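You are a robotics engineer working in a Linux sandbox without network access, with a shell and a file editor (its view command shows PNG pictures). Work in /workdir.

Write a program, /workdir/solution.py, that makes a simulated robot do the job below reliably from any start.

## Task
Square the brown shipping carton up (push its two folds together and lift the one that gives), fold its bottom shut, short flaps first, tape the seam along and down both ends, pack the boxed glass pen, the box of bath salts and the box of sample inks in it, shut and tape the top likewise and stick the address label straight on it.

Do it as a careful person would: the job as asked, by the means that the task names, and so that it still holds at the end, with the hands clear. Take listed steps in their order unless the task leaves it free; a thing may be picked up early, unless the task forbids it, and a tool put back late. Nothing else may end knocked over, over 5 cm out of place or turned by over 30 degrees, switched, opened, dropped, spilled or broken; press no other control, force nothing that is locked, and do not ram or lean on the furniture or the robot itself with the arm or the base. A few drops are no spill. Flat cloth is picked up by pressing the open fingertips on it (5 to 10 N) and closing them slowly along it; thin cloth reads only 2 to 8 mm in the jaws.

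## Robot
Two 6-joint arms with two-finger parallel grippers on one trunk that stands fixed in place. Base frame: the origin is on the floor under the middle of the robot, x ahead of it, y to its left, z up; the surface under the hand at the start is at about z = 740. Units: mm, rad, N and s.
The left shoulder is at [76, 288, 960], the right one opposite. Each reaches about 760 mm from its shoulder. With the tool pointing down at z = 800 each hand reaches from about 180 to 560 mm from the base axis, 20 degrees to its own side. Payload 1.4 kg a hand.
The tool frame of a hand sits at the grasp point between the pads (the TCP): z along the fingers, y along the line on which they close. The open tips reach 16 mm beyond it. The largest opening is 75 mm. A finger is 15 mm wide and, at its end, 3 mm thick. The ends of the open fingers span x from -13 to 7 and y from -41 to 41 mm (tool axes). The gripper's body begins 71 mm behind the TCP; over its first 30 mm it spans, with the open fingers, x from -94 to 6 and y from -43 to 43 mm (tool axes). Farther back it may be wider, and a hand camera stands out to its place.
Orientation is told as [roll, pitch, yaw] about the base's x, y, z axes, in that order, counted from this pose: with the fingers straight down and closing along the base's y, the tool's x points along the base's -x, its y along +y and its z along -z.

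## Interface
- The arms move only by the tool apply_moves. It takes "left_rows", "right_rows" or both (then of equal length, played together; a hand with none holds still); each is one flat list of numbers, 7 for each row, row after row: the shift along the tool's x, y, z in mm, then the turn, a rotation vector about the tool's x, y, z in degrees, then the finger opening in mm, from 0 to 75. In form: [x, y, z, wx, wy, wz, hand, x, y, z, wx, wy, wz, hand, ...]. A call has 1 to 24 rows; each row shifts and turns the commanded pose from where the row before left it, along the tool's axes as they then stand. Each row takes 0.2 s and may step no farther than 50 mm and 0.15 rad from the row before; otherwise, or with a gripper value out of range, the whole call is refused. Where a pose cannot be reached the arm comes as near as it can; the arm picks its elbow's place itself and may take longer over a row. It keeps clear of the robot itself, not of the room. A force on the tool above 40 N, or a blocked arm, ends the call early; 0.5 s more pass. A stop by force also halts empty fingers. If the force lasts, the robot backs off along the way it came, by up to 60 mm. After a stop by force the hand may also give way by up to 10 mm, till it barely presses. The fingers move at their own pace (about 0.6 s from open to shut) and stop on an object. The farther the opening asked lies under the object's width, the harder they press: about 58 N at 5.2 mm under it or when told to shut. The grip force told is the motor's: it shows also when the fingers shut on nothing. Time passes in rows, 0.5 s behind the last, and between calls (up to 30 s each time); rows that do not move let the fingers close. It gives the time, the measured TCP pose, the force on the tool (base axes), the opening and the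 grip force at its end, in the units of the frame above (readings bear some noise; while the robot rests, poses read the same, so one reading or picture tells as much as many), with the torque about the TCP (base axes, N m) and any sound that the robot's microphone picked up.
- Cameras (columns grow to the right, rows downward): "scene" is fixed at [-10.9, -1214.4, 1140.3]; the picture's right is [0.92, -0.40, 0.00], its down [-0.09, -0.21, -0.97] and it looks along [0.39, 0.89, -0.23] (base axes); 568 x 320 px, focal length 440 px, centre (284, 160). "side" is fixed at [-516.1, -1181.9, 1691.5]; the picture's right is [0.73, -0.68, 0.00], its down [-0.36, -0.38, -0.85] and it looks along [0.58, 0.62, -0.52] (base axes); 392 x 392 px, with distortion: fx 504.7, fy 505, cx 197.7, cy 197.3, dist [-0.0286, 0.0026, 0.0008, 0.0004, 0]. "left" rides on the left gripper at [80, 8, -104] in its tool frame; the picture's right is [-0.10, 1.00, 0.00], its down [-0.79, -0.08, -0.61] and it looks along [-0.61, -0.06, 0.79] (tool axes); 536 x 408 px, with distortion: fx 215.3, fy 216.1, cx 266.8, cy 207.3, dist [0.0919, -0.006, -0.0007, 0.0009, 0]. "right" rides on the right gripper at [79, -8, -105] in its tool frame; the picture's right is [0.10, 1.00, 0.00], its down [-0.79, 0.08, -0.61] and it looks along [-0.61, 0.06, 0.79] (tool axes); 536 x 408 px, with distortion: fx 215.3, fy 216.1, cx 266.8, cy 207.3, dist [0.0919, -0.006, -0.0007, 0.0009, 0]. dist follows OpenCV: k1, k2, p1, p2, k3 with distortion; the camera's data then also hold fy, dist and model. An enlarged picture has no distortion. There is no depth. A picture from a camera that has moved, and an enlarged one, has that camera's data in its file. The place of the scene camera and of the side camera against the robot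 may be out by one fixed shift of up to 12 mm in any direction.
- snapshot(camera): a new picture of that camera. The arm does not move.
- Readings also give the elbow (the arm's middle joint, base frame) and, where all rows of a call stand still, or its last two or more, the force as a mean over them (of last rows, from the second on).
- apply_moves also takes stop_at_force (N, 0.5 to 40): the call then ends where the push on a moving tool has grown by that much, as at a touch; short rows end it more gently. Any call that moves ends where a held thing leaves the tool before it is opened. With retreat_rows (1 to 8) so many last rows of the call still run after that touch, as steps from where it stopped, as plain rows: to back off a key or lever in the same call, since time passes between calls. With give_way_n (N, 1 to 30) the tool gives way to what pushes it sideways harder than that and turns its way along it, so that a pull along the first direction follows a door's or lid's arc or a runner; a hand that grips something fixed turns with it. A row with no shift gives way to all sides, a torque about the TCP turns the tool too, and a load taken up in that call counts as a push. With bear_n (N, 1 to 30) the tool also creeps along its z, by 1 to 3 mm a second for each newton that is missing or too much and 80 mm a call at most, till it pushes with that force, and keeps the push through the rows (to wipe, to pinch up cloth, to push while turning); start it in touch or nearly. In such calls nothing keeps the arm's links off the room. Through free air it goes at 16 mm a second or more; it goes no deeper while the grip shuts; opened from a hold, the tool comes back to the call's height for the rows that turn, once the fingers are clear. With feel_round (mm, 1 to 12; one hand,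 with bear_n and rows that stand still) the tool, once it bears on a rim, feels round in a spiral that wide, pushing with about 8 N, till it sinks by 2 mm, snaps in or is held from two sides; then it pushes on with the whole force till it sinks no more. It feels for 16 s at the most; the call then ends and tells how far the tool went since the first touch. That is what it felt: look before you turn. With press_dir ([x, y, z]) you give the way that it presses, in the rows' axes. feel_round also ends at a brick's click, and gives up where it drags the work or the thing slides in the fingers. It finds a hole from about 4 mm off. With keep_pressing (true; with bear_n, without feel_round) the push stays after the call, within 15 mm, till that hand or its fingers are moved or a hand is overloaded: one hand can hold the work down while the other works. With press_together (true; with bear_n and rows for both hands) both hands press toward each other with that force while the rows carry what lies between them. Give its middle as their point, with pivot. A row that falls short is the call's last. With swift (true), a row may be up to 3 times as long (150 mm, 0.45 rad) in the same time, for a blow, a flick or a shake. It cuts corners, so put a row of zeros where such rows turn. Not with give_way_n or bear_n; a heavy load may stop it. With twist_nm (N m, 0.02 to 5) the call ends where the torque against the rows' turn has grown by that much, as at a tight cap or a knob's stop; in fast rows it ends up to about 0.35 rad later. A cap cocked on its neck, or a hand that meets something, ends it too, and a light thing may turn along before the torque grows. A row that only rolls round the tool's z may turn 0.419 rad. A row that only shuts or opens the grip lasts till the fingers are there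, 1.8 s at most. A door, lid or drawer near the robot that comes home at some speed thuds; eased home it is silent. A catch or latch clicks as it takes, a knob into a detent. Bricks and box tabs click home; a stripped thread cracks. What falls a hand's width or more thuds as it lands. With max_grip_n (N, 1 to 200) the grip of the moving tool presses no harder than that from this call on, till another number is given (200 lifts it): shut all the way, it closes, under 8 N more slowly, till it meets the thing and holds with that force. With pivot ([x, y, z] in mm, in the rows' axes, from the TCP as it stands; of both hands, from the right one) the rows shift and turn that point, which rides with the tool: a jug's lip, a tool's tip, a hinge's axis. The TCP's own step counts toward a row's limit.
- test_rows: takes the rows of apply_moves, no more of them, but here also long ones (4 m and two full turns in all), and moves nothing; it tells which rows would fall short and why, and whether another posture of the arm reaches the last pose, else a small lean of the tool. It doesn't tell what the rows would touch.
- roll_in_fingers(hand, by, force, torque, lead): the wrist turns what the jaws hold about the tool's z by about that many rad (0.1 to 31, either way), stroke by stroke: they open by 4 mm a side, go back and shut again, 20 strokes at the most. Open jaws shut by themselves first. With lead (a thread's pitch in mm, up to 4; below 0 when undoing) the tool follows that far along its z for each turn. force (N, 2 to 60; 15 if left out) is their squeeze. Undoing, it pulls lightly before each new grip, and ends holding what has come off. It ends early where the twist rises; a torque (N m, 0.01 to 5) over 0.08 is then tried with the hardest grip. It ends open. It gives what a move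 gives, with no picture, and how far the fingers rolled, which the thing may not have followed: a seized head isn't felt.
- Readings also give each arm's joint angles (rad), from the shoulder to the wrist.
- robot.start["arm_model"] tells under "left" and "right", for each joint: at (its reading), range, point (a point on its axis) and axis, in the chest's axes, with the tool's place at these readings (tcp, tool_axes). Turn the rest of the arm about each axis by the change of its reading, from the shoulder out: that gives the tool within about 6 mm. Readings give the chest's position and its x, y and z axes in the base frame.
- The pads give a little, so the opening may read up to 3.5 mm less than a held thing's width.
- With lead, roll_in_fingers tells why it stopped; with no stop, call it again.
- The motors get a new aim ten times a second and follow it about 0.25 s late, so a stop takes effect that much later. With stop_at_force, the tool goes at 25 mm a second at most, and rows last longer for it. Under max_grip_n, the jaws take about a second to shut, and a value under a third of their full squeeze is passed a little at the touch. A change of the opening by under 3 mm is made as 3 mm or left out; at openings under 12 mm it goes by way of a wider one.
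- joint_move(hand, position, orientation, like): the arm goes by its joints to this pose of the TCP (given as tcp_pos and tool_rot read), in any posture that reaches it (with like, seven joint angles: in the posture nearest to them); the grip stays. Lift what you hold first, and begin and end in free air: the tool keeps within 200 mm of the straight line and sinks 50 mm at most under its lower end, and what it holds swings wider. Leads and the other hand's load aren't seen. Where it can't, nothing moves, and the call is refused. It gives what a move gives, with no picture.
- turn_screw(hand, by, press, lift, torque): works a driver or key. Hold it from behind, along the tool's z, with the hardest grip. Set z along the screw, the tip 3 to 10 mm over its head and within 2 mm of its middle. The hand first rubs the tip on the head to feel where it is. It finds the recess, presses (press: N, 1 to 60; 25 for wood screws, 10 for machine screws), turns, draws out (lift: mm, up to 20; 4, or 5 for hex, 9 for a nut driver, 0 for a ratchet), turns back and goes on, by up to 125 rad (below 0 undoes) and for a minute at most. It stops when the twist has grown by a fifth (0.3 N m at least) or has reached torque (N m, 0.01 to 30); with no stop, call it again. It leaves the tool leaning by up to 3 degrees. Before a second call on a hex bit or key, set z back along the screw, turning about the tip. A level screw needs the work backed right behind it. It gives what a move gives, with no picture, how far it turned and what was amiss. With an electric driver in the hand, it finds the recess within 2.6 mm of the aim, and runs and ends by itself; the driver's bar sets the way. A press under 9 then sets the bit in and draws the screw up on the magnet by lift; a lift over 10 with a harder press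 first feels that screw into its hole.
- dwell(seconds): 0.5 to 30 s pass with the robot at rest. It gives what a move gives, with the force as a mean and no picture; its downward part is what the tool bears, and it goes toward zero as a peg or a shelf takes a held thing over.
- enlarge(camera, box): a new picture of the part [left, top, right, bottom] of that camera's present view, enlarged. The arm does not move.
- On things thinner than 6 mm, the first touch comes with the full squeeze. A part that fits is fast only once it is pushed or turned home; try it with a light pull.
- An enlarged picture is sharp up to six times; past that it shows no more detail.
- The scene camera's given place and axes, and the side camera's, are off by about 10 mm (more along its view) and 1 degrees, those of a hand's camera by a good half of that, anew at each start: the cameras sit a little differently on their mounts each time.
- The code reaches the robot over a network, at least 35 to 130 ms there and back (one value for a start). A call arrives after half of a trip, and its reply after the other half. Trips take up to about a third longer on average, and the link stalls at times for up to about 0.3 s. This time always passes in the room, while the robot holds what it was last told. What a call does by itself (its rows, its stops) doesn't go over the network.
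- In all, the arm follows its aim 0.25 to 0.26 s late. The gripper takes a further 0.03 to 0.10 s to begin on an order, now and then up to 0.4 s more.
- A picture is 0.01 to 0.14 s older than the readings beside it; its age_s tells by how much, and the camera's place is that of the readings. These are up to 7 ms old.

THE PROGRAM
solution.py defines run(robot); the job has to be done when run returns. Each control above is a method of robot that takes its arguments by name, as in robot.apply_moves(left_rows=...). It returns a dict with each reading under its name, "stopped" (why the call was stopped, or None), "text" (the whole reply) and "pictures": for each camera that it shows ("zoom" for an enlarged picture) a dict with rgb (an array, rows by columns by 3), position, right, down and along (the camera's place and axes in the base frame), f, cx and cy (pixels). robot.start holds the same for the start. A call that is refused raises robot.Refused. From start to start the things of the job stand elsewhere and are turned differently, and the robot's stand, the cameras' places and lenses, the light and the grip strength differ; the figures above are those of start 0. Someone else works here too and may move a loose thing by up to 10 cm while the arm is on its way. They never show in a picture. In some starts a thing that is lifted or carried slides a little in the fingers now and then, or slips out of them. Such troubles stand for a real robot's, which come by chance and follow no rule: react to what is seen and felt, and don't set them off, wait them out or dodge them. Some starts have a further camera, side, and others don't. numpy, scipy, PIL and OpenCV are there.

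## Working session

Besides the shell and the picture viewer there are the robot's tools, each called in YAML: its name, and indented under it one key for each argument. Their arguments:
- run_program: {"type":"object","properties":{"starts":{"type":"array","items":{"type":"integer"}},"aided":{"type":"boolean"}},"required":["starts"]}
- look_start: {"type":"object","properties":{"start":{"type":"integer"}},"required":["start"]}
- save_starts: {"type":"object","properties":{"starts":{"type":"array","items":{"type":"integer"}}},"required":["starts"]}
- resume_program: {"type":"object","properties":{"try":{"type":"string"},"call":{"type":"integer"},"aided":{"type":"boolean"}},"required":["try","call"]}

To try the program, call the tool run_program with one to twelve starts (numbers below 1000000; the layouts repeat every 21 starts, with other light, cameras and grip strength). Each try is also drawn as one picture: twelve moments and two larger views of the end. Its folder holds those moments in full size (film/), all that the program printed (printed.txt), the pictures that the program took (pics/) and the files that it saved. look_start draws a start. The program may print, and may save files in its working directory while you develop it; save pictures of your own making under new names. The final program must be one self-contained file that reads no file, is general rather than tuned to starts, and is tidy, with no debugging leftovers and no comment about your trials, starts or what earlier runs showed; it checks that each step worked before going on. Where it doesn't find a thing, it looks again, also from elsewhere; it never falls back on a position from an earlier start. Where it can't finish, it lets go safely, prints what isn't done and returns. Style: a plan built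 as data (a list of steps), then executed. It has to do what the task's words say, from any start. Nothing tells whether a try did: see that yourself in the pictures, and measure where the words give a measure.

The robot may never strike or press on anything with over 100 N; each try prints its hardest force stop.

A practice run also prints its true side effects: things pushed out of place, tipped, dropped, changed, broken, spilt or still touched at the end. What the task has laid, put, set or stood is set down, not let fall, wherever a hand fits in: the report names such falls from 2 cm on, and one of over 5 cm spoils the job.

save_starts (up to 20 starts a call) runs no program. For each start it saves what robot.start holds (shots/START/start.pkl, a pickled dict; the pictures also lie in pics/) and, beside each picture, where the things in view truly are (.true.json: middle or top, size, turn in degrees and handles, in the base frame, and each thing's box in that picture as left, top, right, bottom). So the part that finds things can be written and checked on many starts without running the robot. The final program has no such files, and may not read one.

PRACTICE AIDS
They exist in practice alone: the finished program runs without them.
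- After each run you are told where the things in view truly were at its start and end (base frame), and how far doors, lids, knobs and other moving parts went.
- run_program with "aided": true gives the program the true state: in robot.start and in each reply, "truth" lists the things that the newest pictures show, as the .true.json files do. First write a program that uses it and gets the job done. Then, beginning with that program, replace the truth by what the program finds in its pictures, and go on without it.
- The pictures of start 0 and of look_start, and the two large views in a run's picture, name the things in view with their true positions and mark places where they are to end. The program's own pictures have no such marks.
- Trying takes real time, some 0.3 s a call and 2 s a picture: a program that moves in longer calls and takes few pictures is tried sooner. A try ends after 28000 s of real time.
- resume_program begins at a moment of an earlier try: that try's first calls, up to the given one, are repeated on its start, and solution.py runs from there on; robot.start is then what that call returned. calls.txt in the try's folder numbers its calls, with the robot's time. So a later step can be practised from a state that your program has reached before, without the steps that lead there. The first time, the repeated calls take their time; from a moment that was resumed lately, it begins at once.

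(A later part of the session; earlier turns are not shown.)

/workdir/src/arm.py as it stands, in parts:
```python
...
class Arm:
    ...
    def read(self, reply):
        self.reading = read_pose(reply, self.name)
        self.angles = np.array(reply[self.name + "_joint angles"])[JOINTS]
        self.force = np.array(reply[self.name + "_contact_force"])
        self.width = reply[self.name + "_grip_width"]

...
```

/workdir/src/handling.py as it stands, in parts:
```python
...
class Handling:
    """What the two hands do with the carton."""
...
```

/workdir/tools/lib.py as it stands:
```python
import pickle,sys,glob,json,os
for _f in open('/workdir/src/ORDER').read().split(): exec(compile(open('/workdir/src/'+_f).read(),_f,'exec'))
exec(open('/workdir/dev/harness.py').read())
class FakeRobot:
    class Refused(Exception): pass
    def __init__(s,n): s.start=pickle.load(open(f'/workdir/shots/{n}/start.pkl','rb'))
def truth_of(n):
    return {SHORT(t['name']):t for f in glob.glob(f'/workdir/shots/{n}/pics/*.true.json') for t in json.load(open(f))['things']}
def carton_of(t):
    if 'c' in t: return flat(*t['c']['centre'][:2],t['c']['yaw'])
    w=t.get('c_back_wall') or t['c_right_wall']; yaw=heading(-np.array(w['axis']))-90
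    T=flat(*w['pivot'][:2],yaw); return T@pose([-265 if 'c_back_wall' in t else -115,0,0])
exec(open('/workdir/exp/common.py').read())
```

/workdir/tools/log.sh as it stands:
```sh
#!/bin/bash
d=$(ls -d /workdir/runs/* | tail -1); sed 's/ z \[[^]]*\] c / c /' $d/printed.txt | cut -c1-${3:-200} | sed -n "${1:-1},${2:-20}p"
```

```bash
cd /workdir
cat exp/e7.py; python3 - <<'E'
exec(open('/workdir/tools/lib.py').read())
for n in (0,4):
    t=truth_of(n)
    for k,v in t.items():
        if not k.startswith('c_'): print(n,k,{a:b for a,b in v.items() if a not in('box','name')})
E
```

```text
def peek(rig,arm,eye,at,span=None,room=6):
    opts=[(r,ab) for r in range(-150,181,30) for ab in (10,20,30,36)]
    k,q,sc=rig.choose(arm,[[aimed(arm,eye,at,r,ab)] for r,ab in opts],np.array([ab/10 for r,ab in opts]),ignore=(),room=room)
    if k is None: print('no view',eye); return None
    rig.travel(arm,q[0]); return rig.look(arm,at,span) if span else rig.look(arm)
def run(robot):
    job=begin(robot,'009*/ck_0090*'); rig=job.rig; L,R=rig.arms
    for a in rig.arms: a.thrust=np.zeros(3)
    g=pose([-42,-17,-7],rot(Y,-30)@DOWN)
    def above():
        F=tframe(job,'red_tape_gun'); t_obstacles(job); w=[shifted(F@g,Z*60),F@g]
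        rig.travel(R,w[0]); return F,w
    rig.fingers({R:75}); F,w=above(); rig.call('dwell',seconds=8); rig.look(R); print(TAP.truth['red_tape_gun']); F,w=above()
    rig.settle(R); rig.straight({R:w[1]}); rig.settle(R); rig.fingers({R:0}); rig.fingers({R:0}); show(R)
    del rig.obstacles['red_tape_gun']; job.g=g
    rig.straight({R:w[0]}); show(R); rig.look(R); print(TAP.truth['red_tape_gun'])
    R.held=moved(inv(g),Box(np.eye(4),[-153,-62,-29],[153,62,29]).balls(25))
    T=flat(380,-80,50,830)
    rig.travel(R,T@g); show(R); rig.settle(R); show(R); print(np.degrees(R.lead),TAP.truth['red_tape_gun']); pics=[]
    for eye,at,span in (((135,-40,170),(135,-40,0),110),((200,-20,130),(135,-40,0),110),((170,60,110),(135,-40,0),110),((100,30,220),(60,-10,0),260),((220,-100,100),(135,-40,0),110)):
        p=peek(rig,L,apply(T,eye),apply(T,at),span)
        if p: pics.append(p)
    pics.append(rig.look(R)); park(rig,L)
    print(TAP.truth.keys(),TAP.truth['red_tape_gun'])
    dump(dict(pics=pics,G=T),'gun.pkl'); checkpoint(job,'gun')
0 c {'centre': [401.0, -168.0, 742.0], 'size': [230.0, 111.0, 4.0], 'yaw': -86.0, 'tilt': 0, 'foot_top_z': [740.0, 743.0]}
0 pen {'centre': [242.0, 63.0, 756.0], 'size': [200.0, 44.0, 33.0], 'yaw': -83.0, 'tilt': 0, 'foot_top_z': [740.0, 773.0]}
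0 bath_salts {'centre': [381.0, 147.0, 760.0], 'size': [100.0, 55.0, 40.0], 'yaw': -46.0, 'tilt': 0, 'foot_top_z': [740.0, 780.0]}
0 sample_inks {'centre': [416.0, 22.0, 762.0], 'size': [80.0, 52.0, 45.0], 'yaw': 27.0, 'tilt': 0, 'foot_top_z': [740.0, 785.0]}
0 address_label {'centre': [534.0, 62.0, 815.0], 'size': [76.0, 114.0, 0.0], 'yaw': -78.0, 'tilt': 0, 'foot_top_z': [814.0, 816.0]}
4 c {'centre': [353.0, -154.0, 742.0], 'size': [230.0, 111.0, 4.0], 'yaw': -77.0, 'tilt': 0, 'foot_top_z': [740.0, 743.0]}
4 pen {'centre': [313.0, 116.0, 756.0], 'size': [200.0, 44.0, 33.0], 'yaw': 73.0, 'tilt': 0, 'foot_top_z': [740.0, 773.0]}
4 bath_salts {'centre': [478.0, 219.0, 760.0], 'size': [100.0, 55.0, 40.0], 'yaw': -14.0, 'tilt': 0, 'foot_top_z': [740.0, 780.0]}
4 sample_inks {'centre': [436.0, 91.0, 762.0], 'size': [80.0, 52.0, 45.0], 'yaw': -161.0, 'tilt': 0, 'foot_top_z': [740.0, 785.0]}
4 address_label {'centre': [581.0, 65.0, 815.0], 'size': [76.0, 114.0, 0.0], 'yaw': -85.0, 'tilt': 0, 'foot_top_z': [814.0, 816.0]}
```

View /workdir/runs/035_start4/film.png

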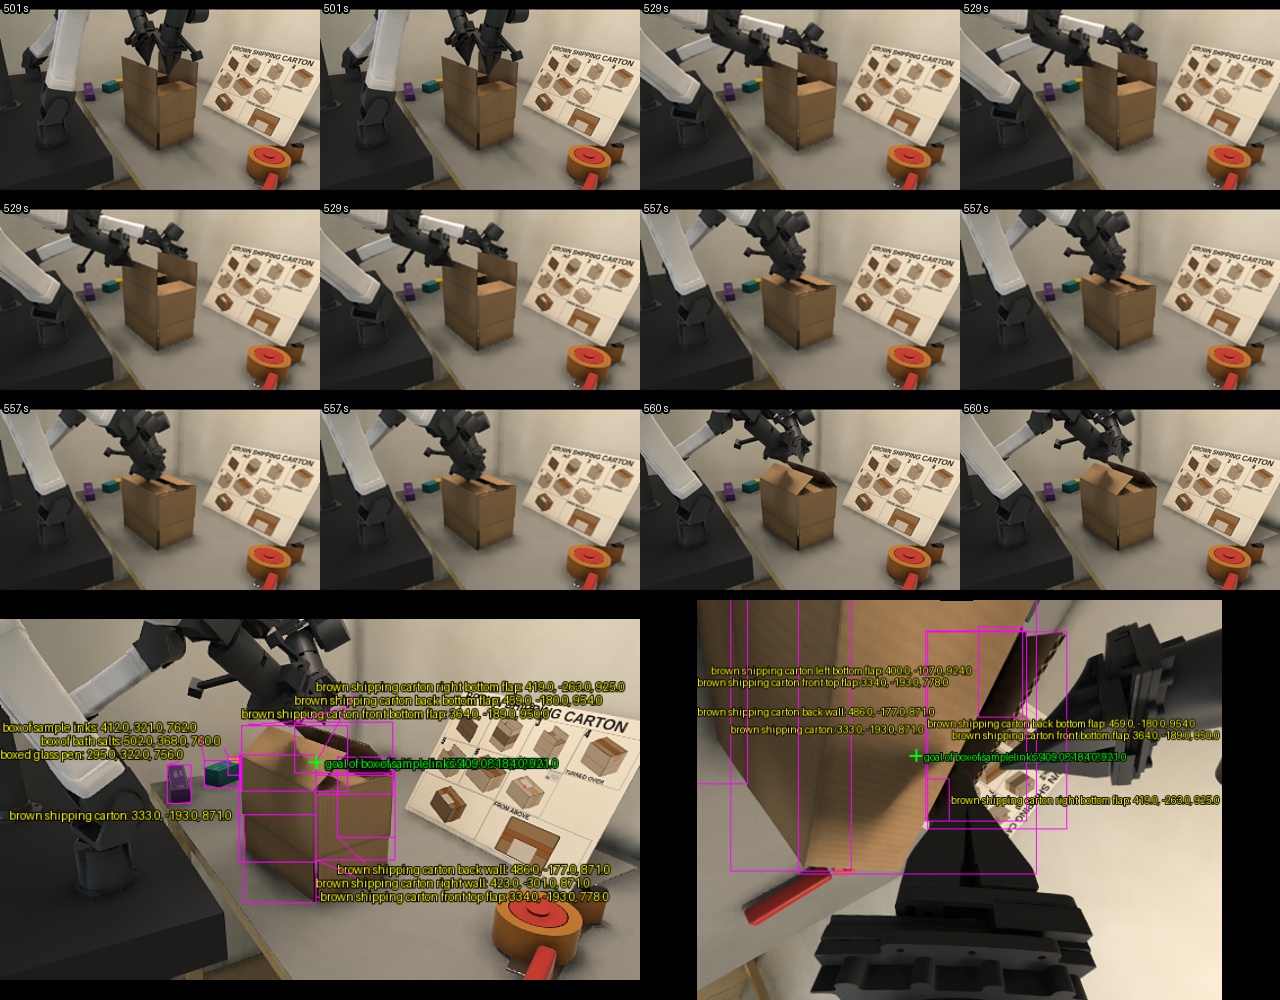

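```bash
cd /workdir && wc -l src/* exp/*.py dev/*.py tools/*
```

```text
     1 src/ORDER
   184 src/arm.py
   158 src/calib.py
    97 src/cam.py
    59 src/carton.py
    76 src/fit.py
   223 src/handling.py
   212 src/kin.py
   292 src/rig.py
    34 exp/base0.py
    86 exp/base1.py
    39 exp/common.py
    24 exp/e1.py
    20 exp/e10.py
    18 exp/e11.py
    11 exp/e12.py
     5 exp/e13.py
    19 exp/e14.py
    13 exp/e15.py
    19 exp/e16.py
    15 exp/e17.py
    23 exp/e18.py
    16 exp/e19.py
    22 exp/e2.py
    13 exp/e20.py
     8 exp/e3.py
     8 exp/e4.py
    15 exp/e5.py
     7 exp/e6.py
    25 exp/e7.py
     9 exp/e8.py
    12 exp/e9.py
    35 exp/h.py
    34 exp/man.py
    32 exp/sq.py
   113 dev/harness.py
    60 tools/calib1.py
    32 tools/calib2.py
    22 tools/dry.py
     2 tools/finger.npy
    47 tools/finger.py
    13 tools/lib.py
     2 tools/log.sh
    25 tools/maps.py
    12 tools/mont.py
    15 tools/stiff.py
     9 tools/truths.py
  2216 total
```

```bash
cd /workdir && cat src/kin.py src/arm.py
```

```text
import re
from collections import namedtuple
from functools import cached_property

import cv2
import numpy as np
from scipy.ndimage import gaussian_filter1d, map_coordinates
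from scipy.spatial.transform import Rotation

# ----------------------------------------------------------------------------------------------------------------------
# Geometry
# ----------------------------------------------------------------------------------------------------------------------

TABLE = 740.0
DOWN = np.diag([-1.0, 1.0, -1.0])
X, Y, Z = np.eye(3)


class Trouble(Exception):
    """A step cannot be done, or did not work."""


def unit(v):
    v = np.asarray(v, float)
    return v / np.linalg.norm(v)


def skew(w):
    return np.array([[0, -w[2], w[1]], [w[2], 0, -w[0]], [-w[1], w[0], 0]])


def expm(w):
    angle = np.sqrt(w @ w)
    if angle < 1e-12:
        return np.eye(3)
    k = skew(w / angle)
    return np.eye(3) + np.sin(angle) * k + (1 - np.cos(angle)) * (k @ k)


def logm(r):
    w = np.array([r[2, 1] - r[1, 2], r[0, 2] - r[2, 0], r[1, 0] - r[0, 1]]) / 2
    sine, cosine = np.sqrt(w @ w), (r[0, 0] + r[1, 1] + r[2, 2] - 1) / 2
    if cosine < -0.99:
        return Rotation.from_matrix(r).as_rotvec()
    return w * (np.arctan2(sine, cosine) / sine if sine > 1e-9 else 1.0)


def rot(axis, degrees):
    return expm(unit(axis) * np.radians(degrees))


def spun(axis, angles):
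    """Rotations about one axis by many angles in rad."""
    k, angles = skew(axis), np.asarray(angles)[..., None, None]
    return np.eye(3) + np.sin(angles) * k + (1 - np.cos(angles)) * (k @ k)


def angle_about(axis, a, b):
    """The angle in rad that turns a toward b about an axis."""
    return np.arctan2(np.cross(a, b) @ axis, (a * b).sum(axis=-1) - (a @ axis) * (b @ axis))


def pose(p=(0, 0, 0), r=np.eye(3)):
    t = np.eye(4)
    t[:3, :3], t[:3, 3] = r, p
    return t


def poses_of(places, turns):
    """Many poses at once."""
    t = np.zeros(np.broadcast_shapes(np.shape(places)[:-1], np.shape(turns)[:-2]) + (4, 4))
    t[..., :3, :3], t[..., :3, 3], t[..., 3, 3] = turns, places, 1
    return t


def inv(t):
    return pose(-t[:3, :3].T @ t[:3, 3], t[:3, :3].T)


def apply(t, points):
    return np.asarray(points, float) @ t[:3, :3].T + t[:3, 3]


def axes(z, x):
    """The rotation whose z axis is z and whose x axis is as near to x as it can be."""
    z = unit(z)
    x = unit(np.asarray(x, float) - z * np.dot(x, z))
    return np.column_stack([x, np.cross(z, x), z])


def twist(v):
    """The pose for three shifts in mm and a rotation vector in degrees."""
    return pose(v[:3], expm(np.radians(v[3:6])))


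def turn(point, axis, degrees):
    """The motion about an axis through a point."""
    r = rot(axis, degrees)
    return pose(np.asarray(point, float) - r @ point, r)


def shifted(t, by):
    return pose(t[:3, 3] + by, t[:3, :3])


def flat(x, y, yaw, z=TABLE):
    return pose([x, y, z], rot(Z, yaw))


def heading(v):
    return np.degrees(np.arctan2(v[1], v[0]))


def wrap(degrees, period=360):
    return (degrees + period / 2) % period - period / 2


def blend(a, b, s):
    return pose(a[:3, 3] + s * (b[:3, 3] - a[:3, 3]), a[:3, :3] @ expm(s * logm(a[:3, :3].T @ b[:3, :3])))


def gap(a, b):
    """Distance in mm and angle in degrees between two poses."""
    return np.linalg.norm(a[:3, 3] - b[:3, 3]), np.degrees(np.linalg.norm(logm(a[:3, :3].T @ b[:3, :3])))


def line(poses, step=25.0, degrees=6.0):
    """Poses in small steps along the straight lines through the given ones, without the first."""
    result = []
    for a, b in zip(poses, poses[1:]):
        distance, angle = gap(a, b)
        n = int(max(1, np.ceil(distance / step), np.ceil(angle / degrees)))
        result += [blend(a, b, (k + 1) / n) for k in range(n)]
    return result


class Box:
    """A box about the origin of a frame."""

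    def __init__(self, frame, low, high):
        low, high = np.array(low, float), np.array(high, float)
        self.frame, self.half = frame @ pose((low + high) / 2), (high - low) / 2

    def distance(self, points):
        d = np.abs((points - self.frame[:3, 3]) @ self.frame[:3, :3]) - self.half
        return np.sqrt((np.maximum(d, 0) ** 2).sum(axis=-1)) + np.minimum(d.max(axis=-1), 0)

    def balls(self, radius):
        """Balls that fill the box, as rows of x, y, z and radius."""
        radius = min(radius, max(self.half.min(), 8.0))
        spans = [np.linspace(-1, 1, int(np.ceil(h / radius))) * (h - radius) if h > radius else [0.0] for h in self.half]
        centres = np.stack(np.meshgrid(*spans), axis=-1).reshape(-1, 3)
        return np.column_stack([apply(self.frame, centres), np.full(len(centres), radius * 1.15)])


def moved(t, balls):
    return np.column_stack([apply(t, balls[:, :3]), balls[:, 3]])


class Chain:
    """The kinematics of a six-joint arm, in the base frame."""

    def __init__(self, q0, points, spins, tool, low, high):
        self.q0, self.points, self.spins, self.tool, self.low, self.high = q0, points, spins, tool, low, high
        self.k1 = np.array([skew(a) for a in spins])
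        self.k2 = self.k1 @ self.k1

    def motions(self, qs):
        """For rows of joint angles, how each link has moved from the model's posture."""
        d = (np.atleast_2d(qs) - self.q0)[..., None, None]
        r = np.eye(3) + np.sin(d) * self.k1 + (1 - np.cos(d)) * self.k2
        t = np.zeros(r.shape[:2] + (4, 4))
        t[..., :3, :3], t[..., 3, 3] = r, 1
        t[..., :3, 3] = self.points - (r @ self.points[..., None])[..., 0]
        for j in range(1, 6):
            t[:, j] = t[:, j - 1] @ t[:, j]
        return t

    def forward(self, q):
        return self.motions(q)[0, 5] @ self.tool

    def jacobians(self, qs):
        links = self.motions(qs)
        tools = links[:, 5] @ self.tool
        x, y, z = np.moveaxis((links[..., :3, :3] @ self.spins[..., None])[..., 0], -1, 0)
        reach = tools[:, None, :3, 3] - (links[..., :3, :3] @ self.points[..., None])[..., 0] - links[..., :3, 3]
        u, v, w = np.moveaxis(reach, -1, 0)
        return tools, np.stack([y * w - z * v, z * u - x * w, x * v - y * u, x, y, z], axis=1)

    def inverse(self, goals):
        """The joint angles for many poses, and how far they keep from their limits (below 0: out of reach)."""
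        p, s = self.points, self.spins
        motion = np.reshape(goals, (-1, 4, 4)) @ inv(self.tool)
        wrist = p[5] + s[5] * np.dot(p[4] - p[5], s[5])
        place = motion[:, :3, :3] @ wrist + motion[:, :3, 3] - p[0]
        swing = angle_about(s[0], wrist - p[0], place)
        back = spun(s[0], -swing)
        place, spin = (back @ place[..., None])[..., 0] + p[0], back @ motion[:, :3, :3]
        way, hand = spin @ s[5], np.sign(np.cross(s[4], s[5]) @ s[1])
        bend = np.arcsin(np.clip(hand * way @ s[1], -1, 1)) - np.arcsin(hand * s[5] @ s[1])
        pitch = angle_about(s[1], s[5], way)
        roll = angle_about(s[5], s[4], spun(s[4], -bend) @ spun(s[1], -pitch) @ spin @ s[4])
        span = place - spun(s[1], pitch) @ (wrist - p[3]) - p[1]
        upper, lower = p[2] - p[1], p[3] - p[2]
        cosine = ((span ** 2).sum(axis=1) - upper @ upper - lower @ lower) / 2 / np.sqrt((upper @ upper) * (lower @ lower))
        crook = angle_about(s[1], upper, lower)
        elbow = np.sign(crook) * np.arccos(np.clip(cosine, -1, 1)) - crook
        lift = angle_about(s[1], upper + spun(s[1], elbow) @ lower, span)
        qs = self.q0 + np.column_stack([swing, lift, elbow * np.sign(s[2] @ s[1]),
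                                        (pitch - lift - elbow) * np.sign(s[3] @ s[1]), bend, roll])
        qs = wrap(qs, 2 * np.pi)
        return qs, np.minimum(qs - self.low, self.high - qs).min(axis=1)
# ----------------------------------------------------------------------------------------------------------------------
# The arms
# ----------------------------------------------------------------------------------------------------------------------

HANDS = ("left", "right")
JOINTS = [0, 1, 3, 4, 5, 6]
STIFFNESS = np.array([80.0, 80, 80, 10, 10, 10])                  # N m per rad
FRICTION = np.radians([0.18, 0.65, 0.4, 0.25, 0.45, 0.35])        # how far a moving joint trails its aim
PLAY = np.radians([0.11, 0.045, 0.05, 0.04, 0.03, 0.07])          # how far a link trails its motor
SAG = np.radians([0, 0.045, 0, 0.3, 0.3, 0.3])                    # rad per N m
LINK_MASSES = np.array([1.4, 1.0, 0.45, 0.4, 0.9])
ERROR_SPREAD = np.r_[[2.0] * 6, 5, 5, 4, 0.4, 0.4, 0.7, 0.7, 0.7, 0.3, 0.3, 0.3]   # joints, base, camera mount
FINGER = np.array([[-37.7, 0, -30], [-25.4, 0, -10], [-12.3, 0, 8], [-4, 0, 16], [6.2, 0.9, 16], [6.6, 2.7, 8],
                   [6, 6.7, -12], [6.6, 11, -24], [6.6, 16.1, -36], [5.9, 22, -48]])
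FINGER_BASES = (np.array([[6.1, 22.6, -56], [6, 24.2, -70], [-25, 24.4, -70]]),
                np.array([[7.9, 22.8, -56], [6.4, 24, -62], [-25, 24, -62]]))
FINGER_BALLS = np.array([[3, 1.5, 12, 4], [-3, 1.5, 12, 4], [1, 2.5, 3, 5], [-10, 2.5, 3, 5], [0, 4, -10, 6],
                         [-18, 4, -10, 6], [-2, 7, -26, 8], [-26, 6, -26, 8], [-6, 11, -42, 12], [-36, 10, -44, 12],
                         [-6, 12, -60, 12], [-32, 12, -60, 12], [-58, 12, -60, 12], [-82, 12, -62, 12]])
PALM_BALLS = np.array([[x, y, -86, 18] for x in (-78, -44, -10) for y in (-27, 0, 27)]
                      + [[-44, 0, -120, 36], [5, 0, -123, 9], [28, 0, -119, 9], [52, 0, -115, 9], [84, 0, -110, 22]])
TIP = np.array([1.0, 0, 16])
TIP_CORNERS = np.vstack([FINGER[2:6], FINGER[4:6] * [1, -1, 1]]) - TIP


def read_pose(reply, name):
    return pose(reply[name + "_tcp_pos"], Rotation.from_euler("xyz", reply[name + "_tool_rot"]).as_matrix() @ DOWN)


class Arm:
    """One arm. Its angles are those of its links; the motors read them with the errors found by calibration."""

    def __init__(self, name, start):
        self.name, self.side = name, 1 if name == "left" else -1
        model, chest = start["arm_model"][name], pose(start["chest position"], np.array(start["chest axes"]).T)
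        tool = np.array(model["tool_axes"])
        low, high = np.array(model["range"])[JOINTS].T
        self.motors = Chain(np.array(model["at"])[JOINTS], apply(chest, np.array(model["point"])[JOINTS]),
                            np.array([chest[:3, :3] @ unit(model["axis"][j]) for j in JOINTS]),
                            chest @ pose(model["tcp"], axes(tool[2], tool[0])), low, high)
        self.mount = pose([79.2, 7.7 * self.side, -104.5], axes([-0.61, -0.06 * self.side, 0.79], [-0.1 * self.side, 1, 0]))
        self.lens, self.grey = Picture(start["pictures"][name]), np.array([128.0, 126, 116])
        self.grip = 75.0
        self.carry()
        self.way, self.lead, self.push = np.zeros(6), np.zeros(6), np.zeros(6)
        self.errors = np.zeros(len(ERROR_SPREAD))
        self.read(start)
        self.calibrate(self.errors)
        self.resume()

    def read(self, reply):
        self.reading = read_pose(reply, self.name)
        self.angles = np.array(reply[self.name + "_joint angles"])[JOINTS]
        self.force = np.array(reply[self.name + "_contact_force"])
        self.width = reply[self.name + "_grip_width"]

    def carry(self, balls=(), weight=0.0, middle=(0, 0, 0)):
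        """Tells what the hand holds: the balls that fill it, its weight and the middle of its mass, in the tool's frame."""
        self.held, self.weight, self.middle = np.reshape(balls, (-1, 4)), weight, np.array(middle, float)

    def resume(self):
        """Takes the place where the arm stands as its aim."""
        self.sent, self.goal = self.reading, self.q
        self.way, self.lead, self.push, self.thrust = np.zeros(6), np.zeros(6), np.zeros(6), np.zeros(3)

    def base(self, errors):
        foot = pose(self.motors.points[0])
        return foot @ twist(np.r_[errors[6:11], 0]) @ inv(foot)

    def calibrate(self, errors):
        if hasattr(self, "goal"):
            self.goal = self.goal + np.radians(errors[:6] - self.errors[:6])
        self.errors, m, base = errors, self.motors, self.base(errors)
        offset, margin = np.radians(errors[:6]), np.array([0.1, 0.1, 0.08, 0.05, 0.05, 0.06])
        self.chain = Chain(m.q0, apply(base, m.points), m.spins @ base[:3, :3].T, base @ m.tool,
                           np.maximum(m.low + offset + margin, [-9, -9, 0.5, -9, -9, -9]), m.high + offset - margin)
        self.camera = self.mount @ twist(errors[11:])
        p = self.chain.points
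        crook = p[2] + 60 * unit(unit(p[2] - p[1]) + np.cross(unit(p[3] - p[2]), self.chain.spins[2]))
        links = [(1, p[1] + s * (p[2] - p[1]), 42) for s in (0, 0.25, 0.5, 0.75, 1)]
        links += [(2, crook + s * (p[3] - crook), 38) for s in np.linspace(0, 1, 6)]
        wrist = p[5] + self.chain.spins[5] * np.dot(p[4] - p[5], self.chain.spins[5])
        links += [(3, p[3], 42), (3, (p[3] + p[4]) / 2, 38), (3, wrist + 58 * unit(p[4] - wrist), 40), (4, wrist, 42)]
        self.link_of = np.array([j for j, _, _ in links])
        self.link_balls = np.array([[*centre, radius] for _, centre, radius in links])

    def sag(self, q):
        """How far gravity bends each joint beyond its motor."""
        m = self.motors
        links = m.motions(q)[0]
        p = (links[:, :3, :3] @ m.points[..., None])[..., 0] + links[:, :3, 3]
        spins = (links[:, :3, :3] @ m.spins[..., None])[..., 0]
        middles = np.vstack([(p[1:4] + p[2:5]) / 2, p[5], apply(links[5] @ m.tool, [[-30, 0, -90], self.middle])])
        masses = np.triu(np.ones((6, 6)), -1) * np.r_[LINK_MASSES, self.weight / 9.81]
        moment = masses @ middles - masses.sum(axis=1, keepdims=True) * p
        return SAG * 9.81e-3 * (moment[:, 0] * spins[:, 1] - moment[:, 1] * spins[:, 0])

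    @property
    def bent(self):
        """The links' angles, but for the calibrated offsets."""
        return self.angles + self.sag(self.angles) - PLAY * self.way

    @property
    def q(self):
        return self.bent + np.radians(self.errors[:6])

    @property
    def tool(self):
        return self.chain.forward(self.q)

    @property
    def target(self):
        return self.chain.forward(self.goal)

    def aim(self, q):
        """The pose to command so that the links come to these angles."""
        motor = q - np.radians(self.errors[:6])
        motor = motor - self.sag(motor) + (FRICTION + PLAY) * self.way + self.lead + self.push
        motor = motor + self.bend_for(q, self.weight * Z, self.middle)
        return self.motors.forward(np.clip(motor, self.motors.low + 0.01, self.motors.high - 0.01))

    def bend_for(self, q, force, at=TIP):
        """How far the joints' aims must lie ahead for a point of the tool to push with this force."""
        tool, jac = (a[0] for a in self.chain.jacobians(q))
        return jac.T @ np.r_[force, np.cross(tool[:3, :3] @ at, force)] * 1e-3 / STIFFNESS

    def hand_balls(self, grip=None):
        """The balls that fill the hand, those of the fingertips last."""
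        finger = FINGER_BALLS[::-1] + [0, (self.grip if grip is None else grip) / 2, 0, 0]
        return np.vstack([PALM_BALLS, np.stack([finger, finger * [1, -1, 1, 1]], axis=1).reshape(-1, 4)])

    def balls(self, qs, grip=None):
        """Centres and radii of the balls that fill the arm, the hand and what it holds, for rows of angles."""
        links = self.chain.motions(qs)
        hand = moved(self.chain.tool, np.vstack([self.held, self.hand_balls(grip)]))
        frames = links[:, self.link_of]
        arm = (frames[..., :3, :3] @ self.link_balls[:, :3, None])[..., 0] + frames[..., :3, 3]
        tool = hand[:, :3] @ links[:, 5, :3, :3].transpose(0, 2, 1) + links[:, 5, None, :3, 3]
        return np.concatenate([arm, tool], axis=1), np.r_[self.link_balls[:, 3], hand[:, 3]]

    def finger_outline(self, opening):
        """The outline of both fingers as the hand's camera sees it, in the tool's frame, dark on its right."""
        outlines = []
        for base, side in zip(FINGER_BASES, (self.side, -self.side)):
            points = (np.vstack([FINGER, base]) + [0, opening / 2, 0]) * [1, side, 1]
            outlines.append(points if side > 0 else points[::-1])
        return outlines

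    def find_mount(self, picture):
        """Finds where the camera sits on the hand from the outline of the open fingers."""
        outline = apply(inv(self.mount), np.vstack([chain_of(o) for o in self.finger_outline(self.width)]))
        darkness = -np.log(picture.rgb.mean(axis=2) + 15)
        index, part = along(outline, 6)
        way = outline[index, 1] - outline[index, 0]
        points = outline[index, 0] + part[:, None] * way
        normal = (picture.project(points + 0.01 * way) - picture.project(points))[:, ::-1] * [-1, 1]
        normal *= 3 / np.linalg.norm(normal, axis=1, keepdims=True)
        shifts = np.mgrid[-14:14.1:1, -14:14.1:1, -21:21.1:1.5].reshape(3, -1).T
        pixels = picture.project((points - shifts[:, None]).reshape(-1, 3)).reshape(len(shifts), -1, 2)
        soft = cv2.GaussianBlur(darkness, (0, 0), 1)
        contrast = np.clip(sample(soft, pixels + normal) - sample(soft, pixels - normal), -0.5, 0.5).mean(axis=1)
        x = np.r_[shifts[contrast.argmax()], 0, 0, 0]
        for search, scale in ((4, 0.8), (3, 0.5), (2, 0.3)):
            edges = Edges(picture, darkness, apply(inv(twist(x)), outline), search, 0.05, spacing=3)
            x, _ = solve(lambda x: edges.residuals(apply(inv(twist(x)), outline)), x, [6, 6, 8, 0.35, 0.35, 0.35], scale=scale)
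        share = edges.support(apply(inv(twist(x)), outline)).sum() / edges.expected.sum()
        if share > 0.7:
            self.mount = self.mount @ twist(x)
            self.calibrate(self.errors)
        return share > 0.7

    def own_mask(self, picture):
        """The pixels of the hand's camera that show the hand itself."""
        mask = np.zeros((picture.height, picture.width), np.uint8)
        corners = np.array([[x, y, z] for x in (8, -94) for y in (-46, 46) for z in (-60, -104)])
        for points in self.finger_outline(self.width) + [corners]:
            pixels = picture.project(apply(inv(self.camera), points))
            cv2.fillConvexPoly(mask, cv2.convexHull(pixels.round().astype(np.int32)), 1)
        return cv2.dilate(mask, np.ones((9, 9), np.uint8)) > 0

    def follow(self, poses):
        """Joint angles along a row of poses, or None where the arm cannot follow it."""
        qs, slack = self.chain.inverse(poses)
        return qs if slack.min() > -0.03 and np.abs(np.diff(np.vstack([self.goal, qs]), axis=0)).max() < 0.7 else None
```

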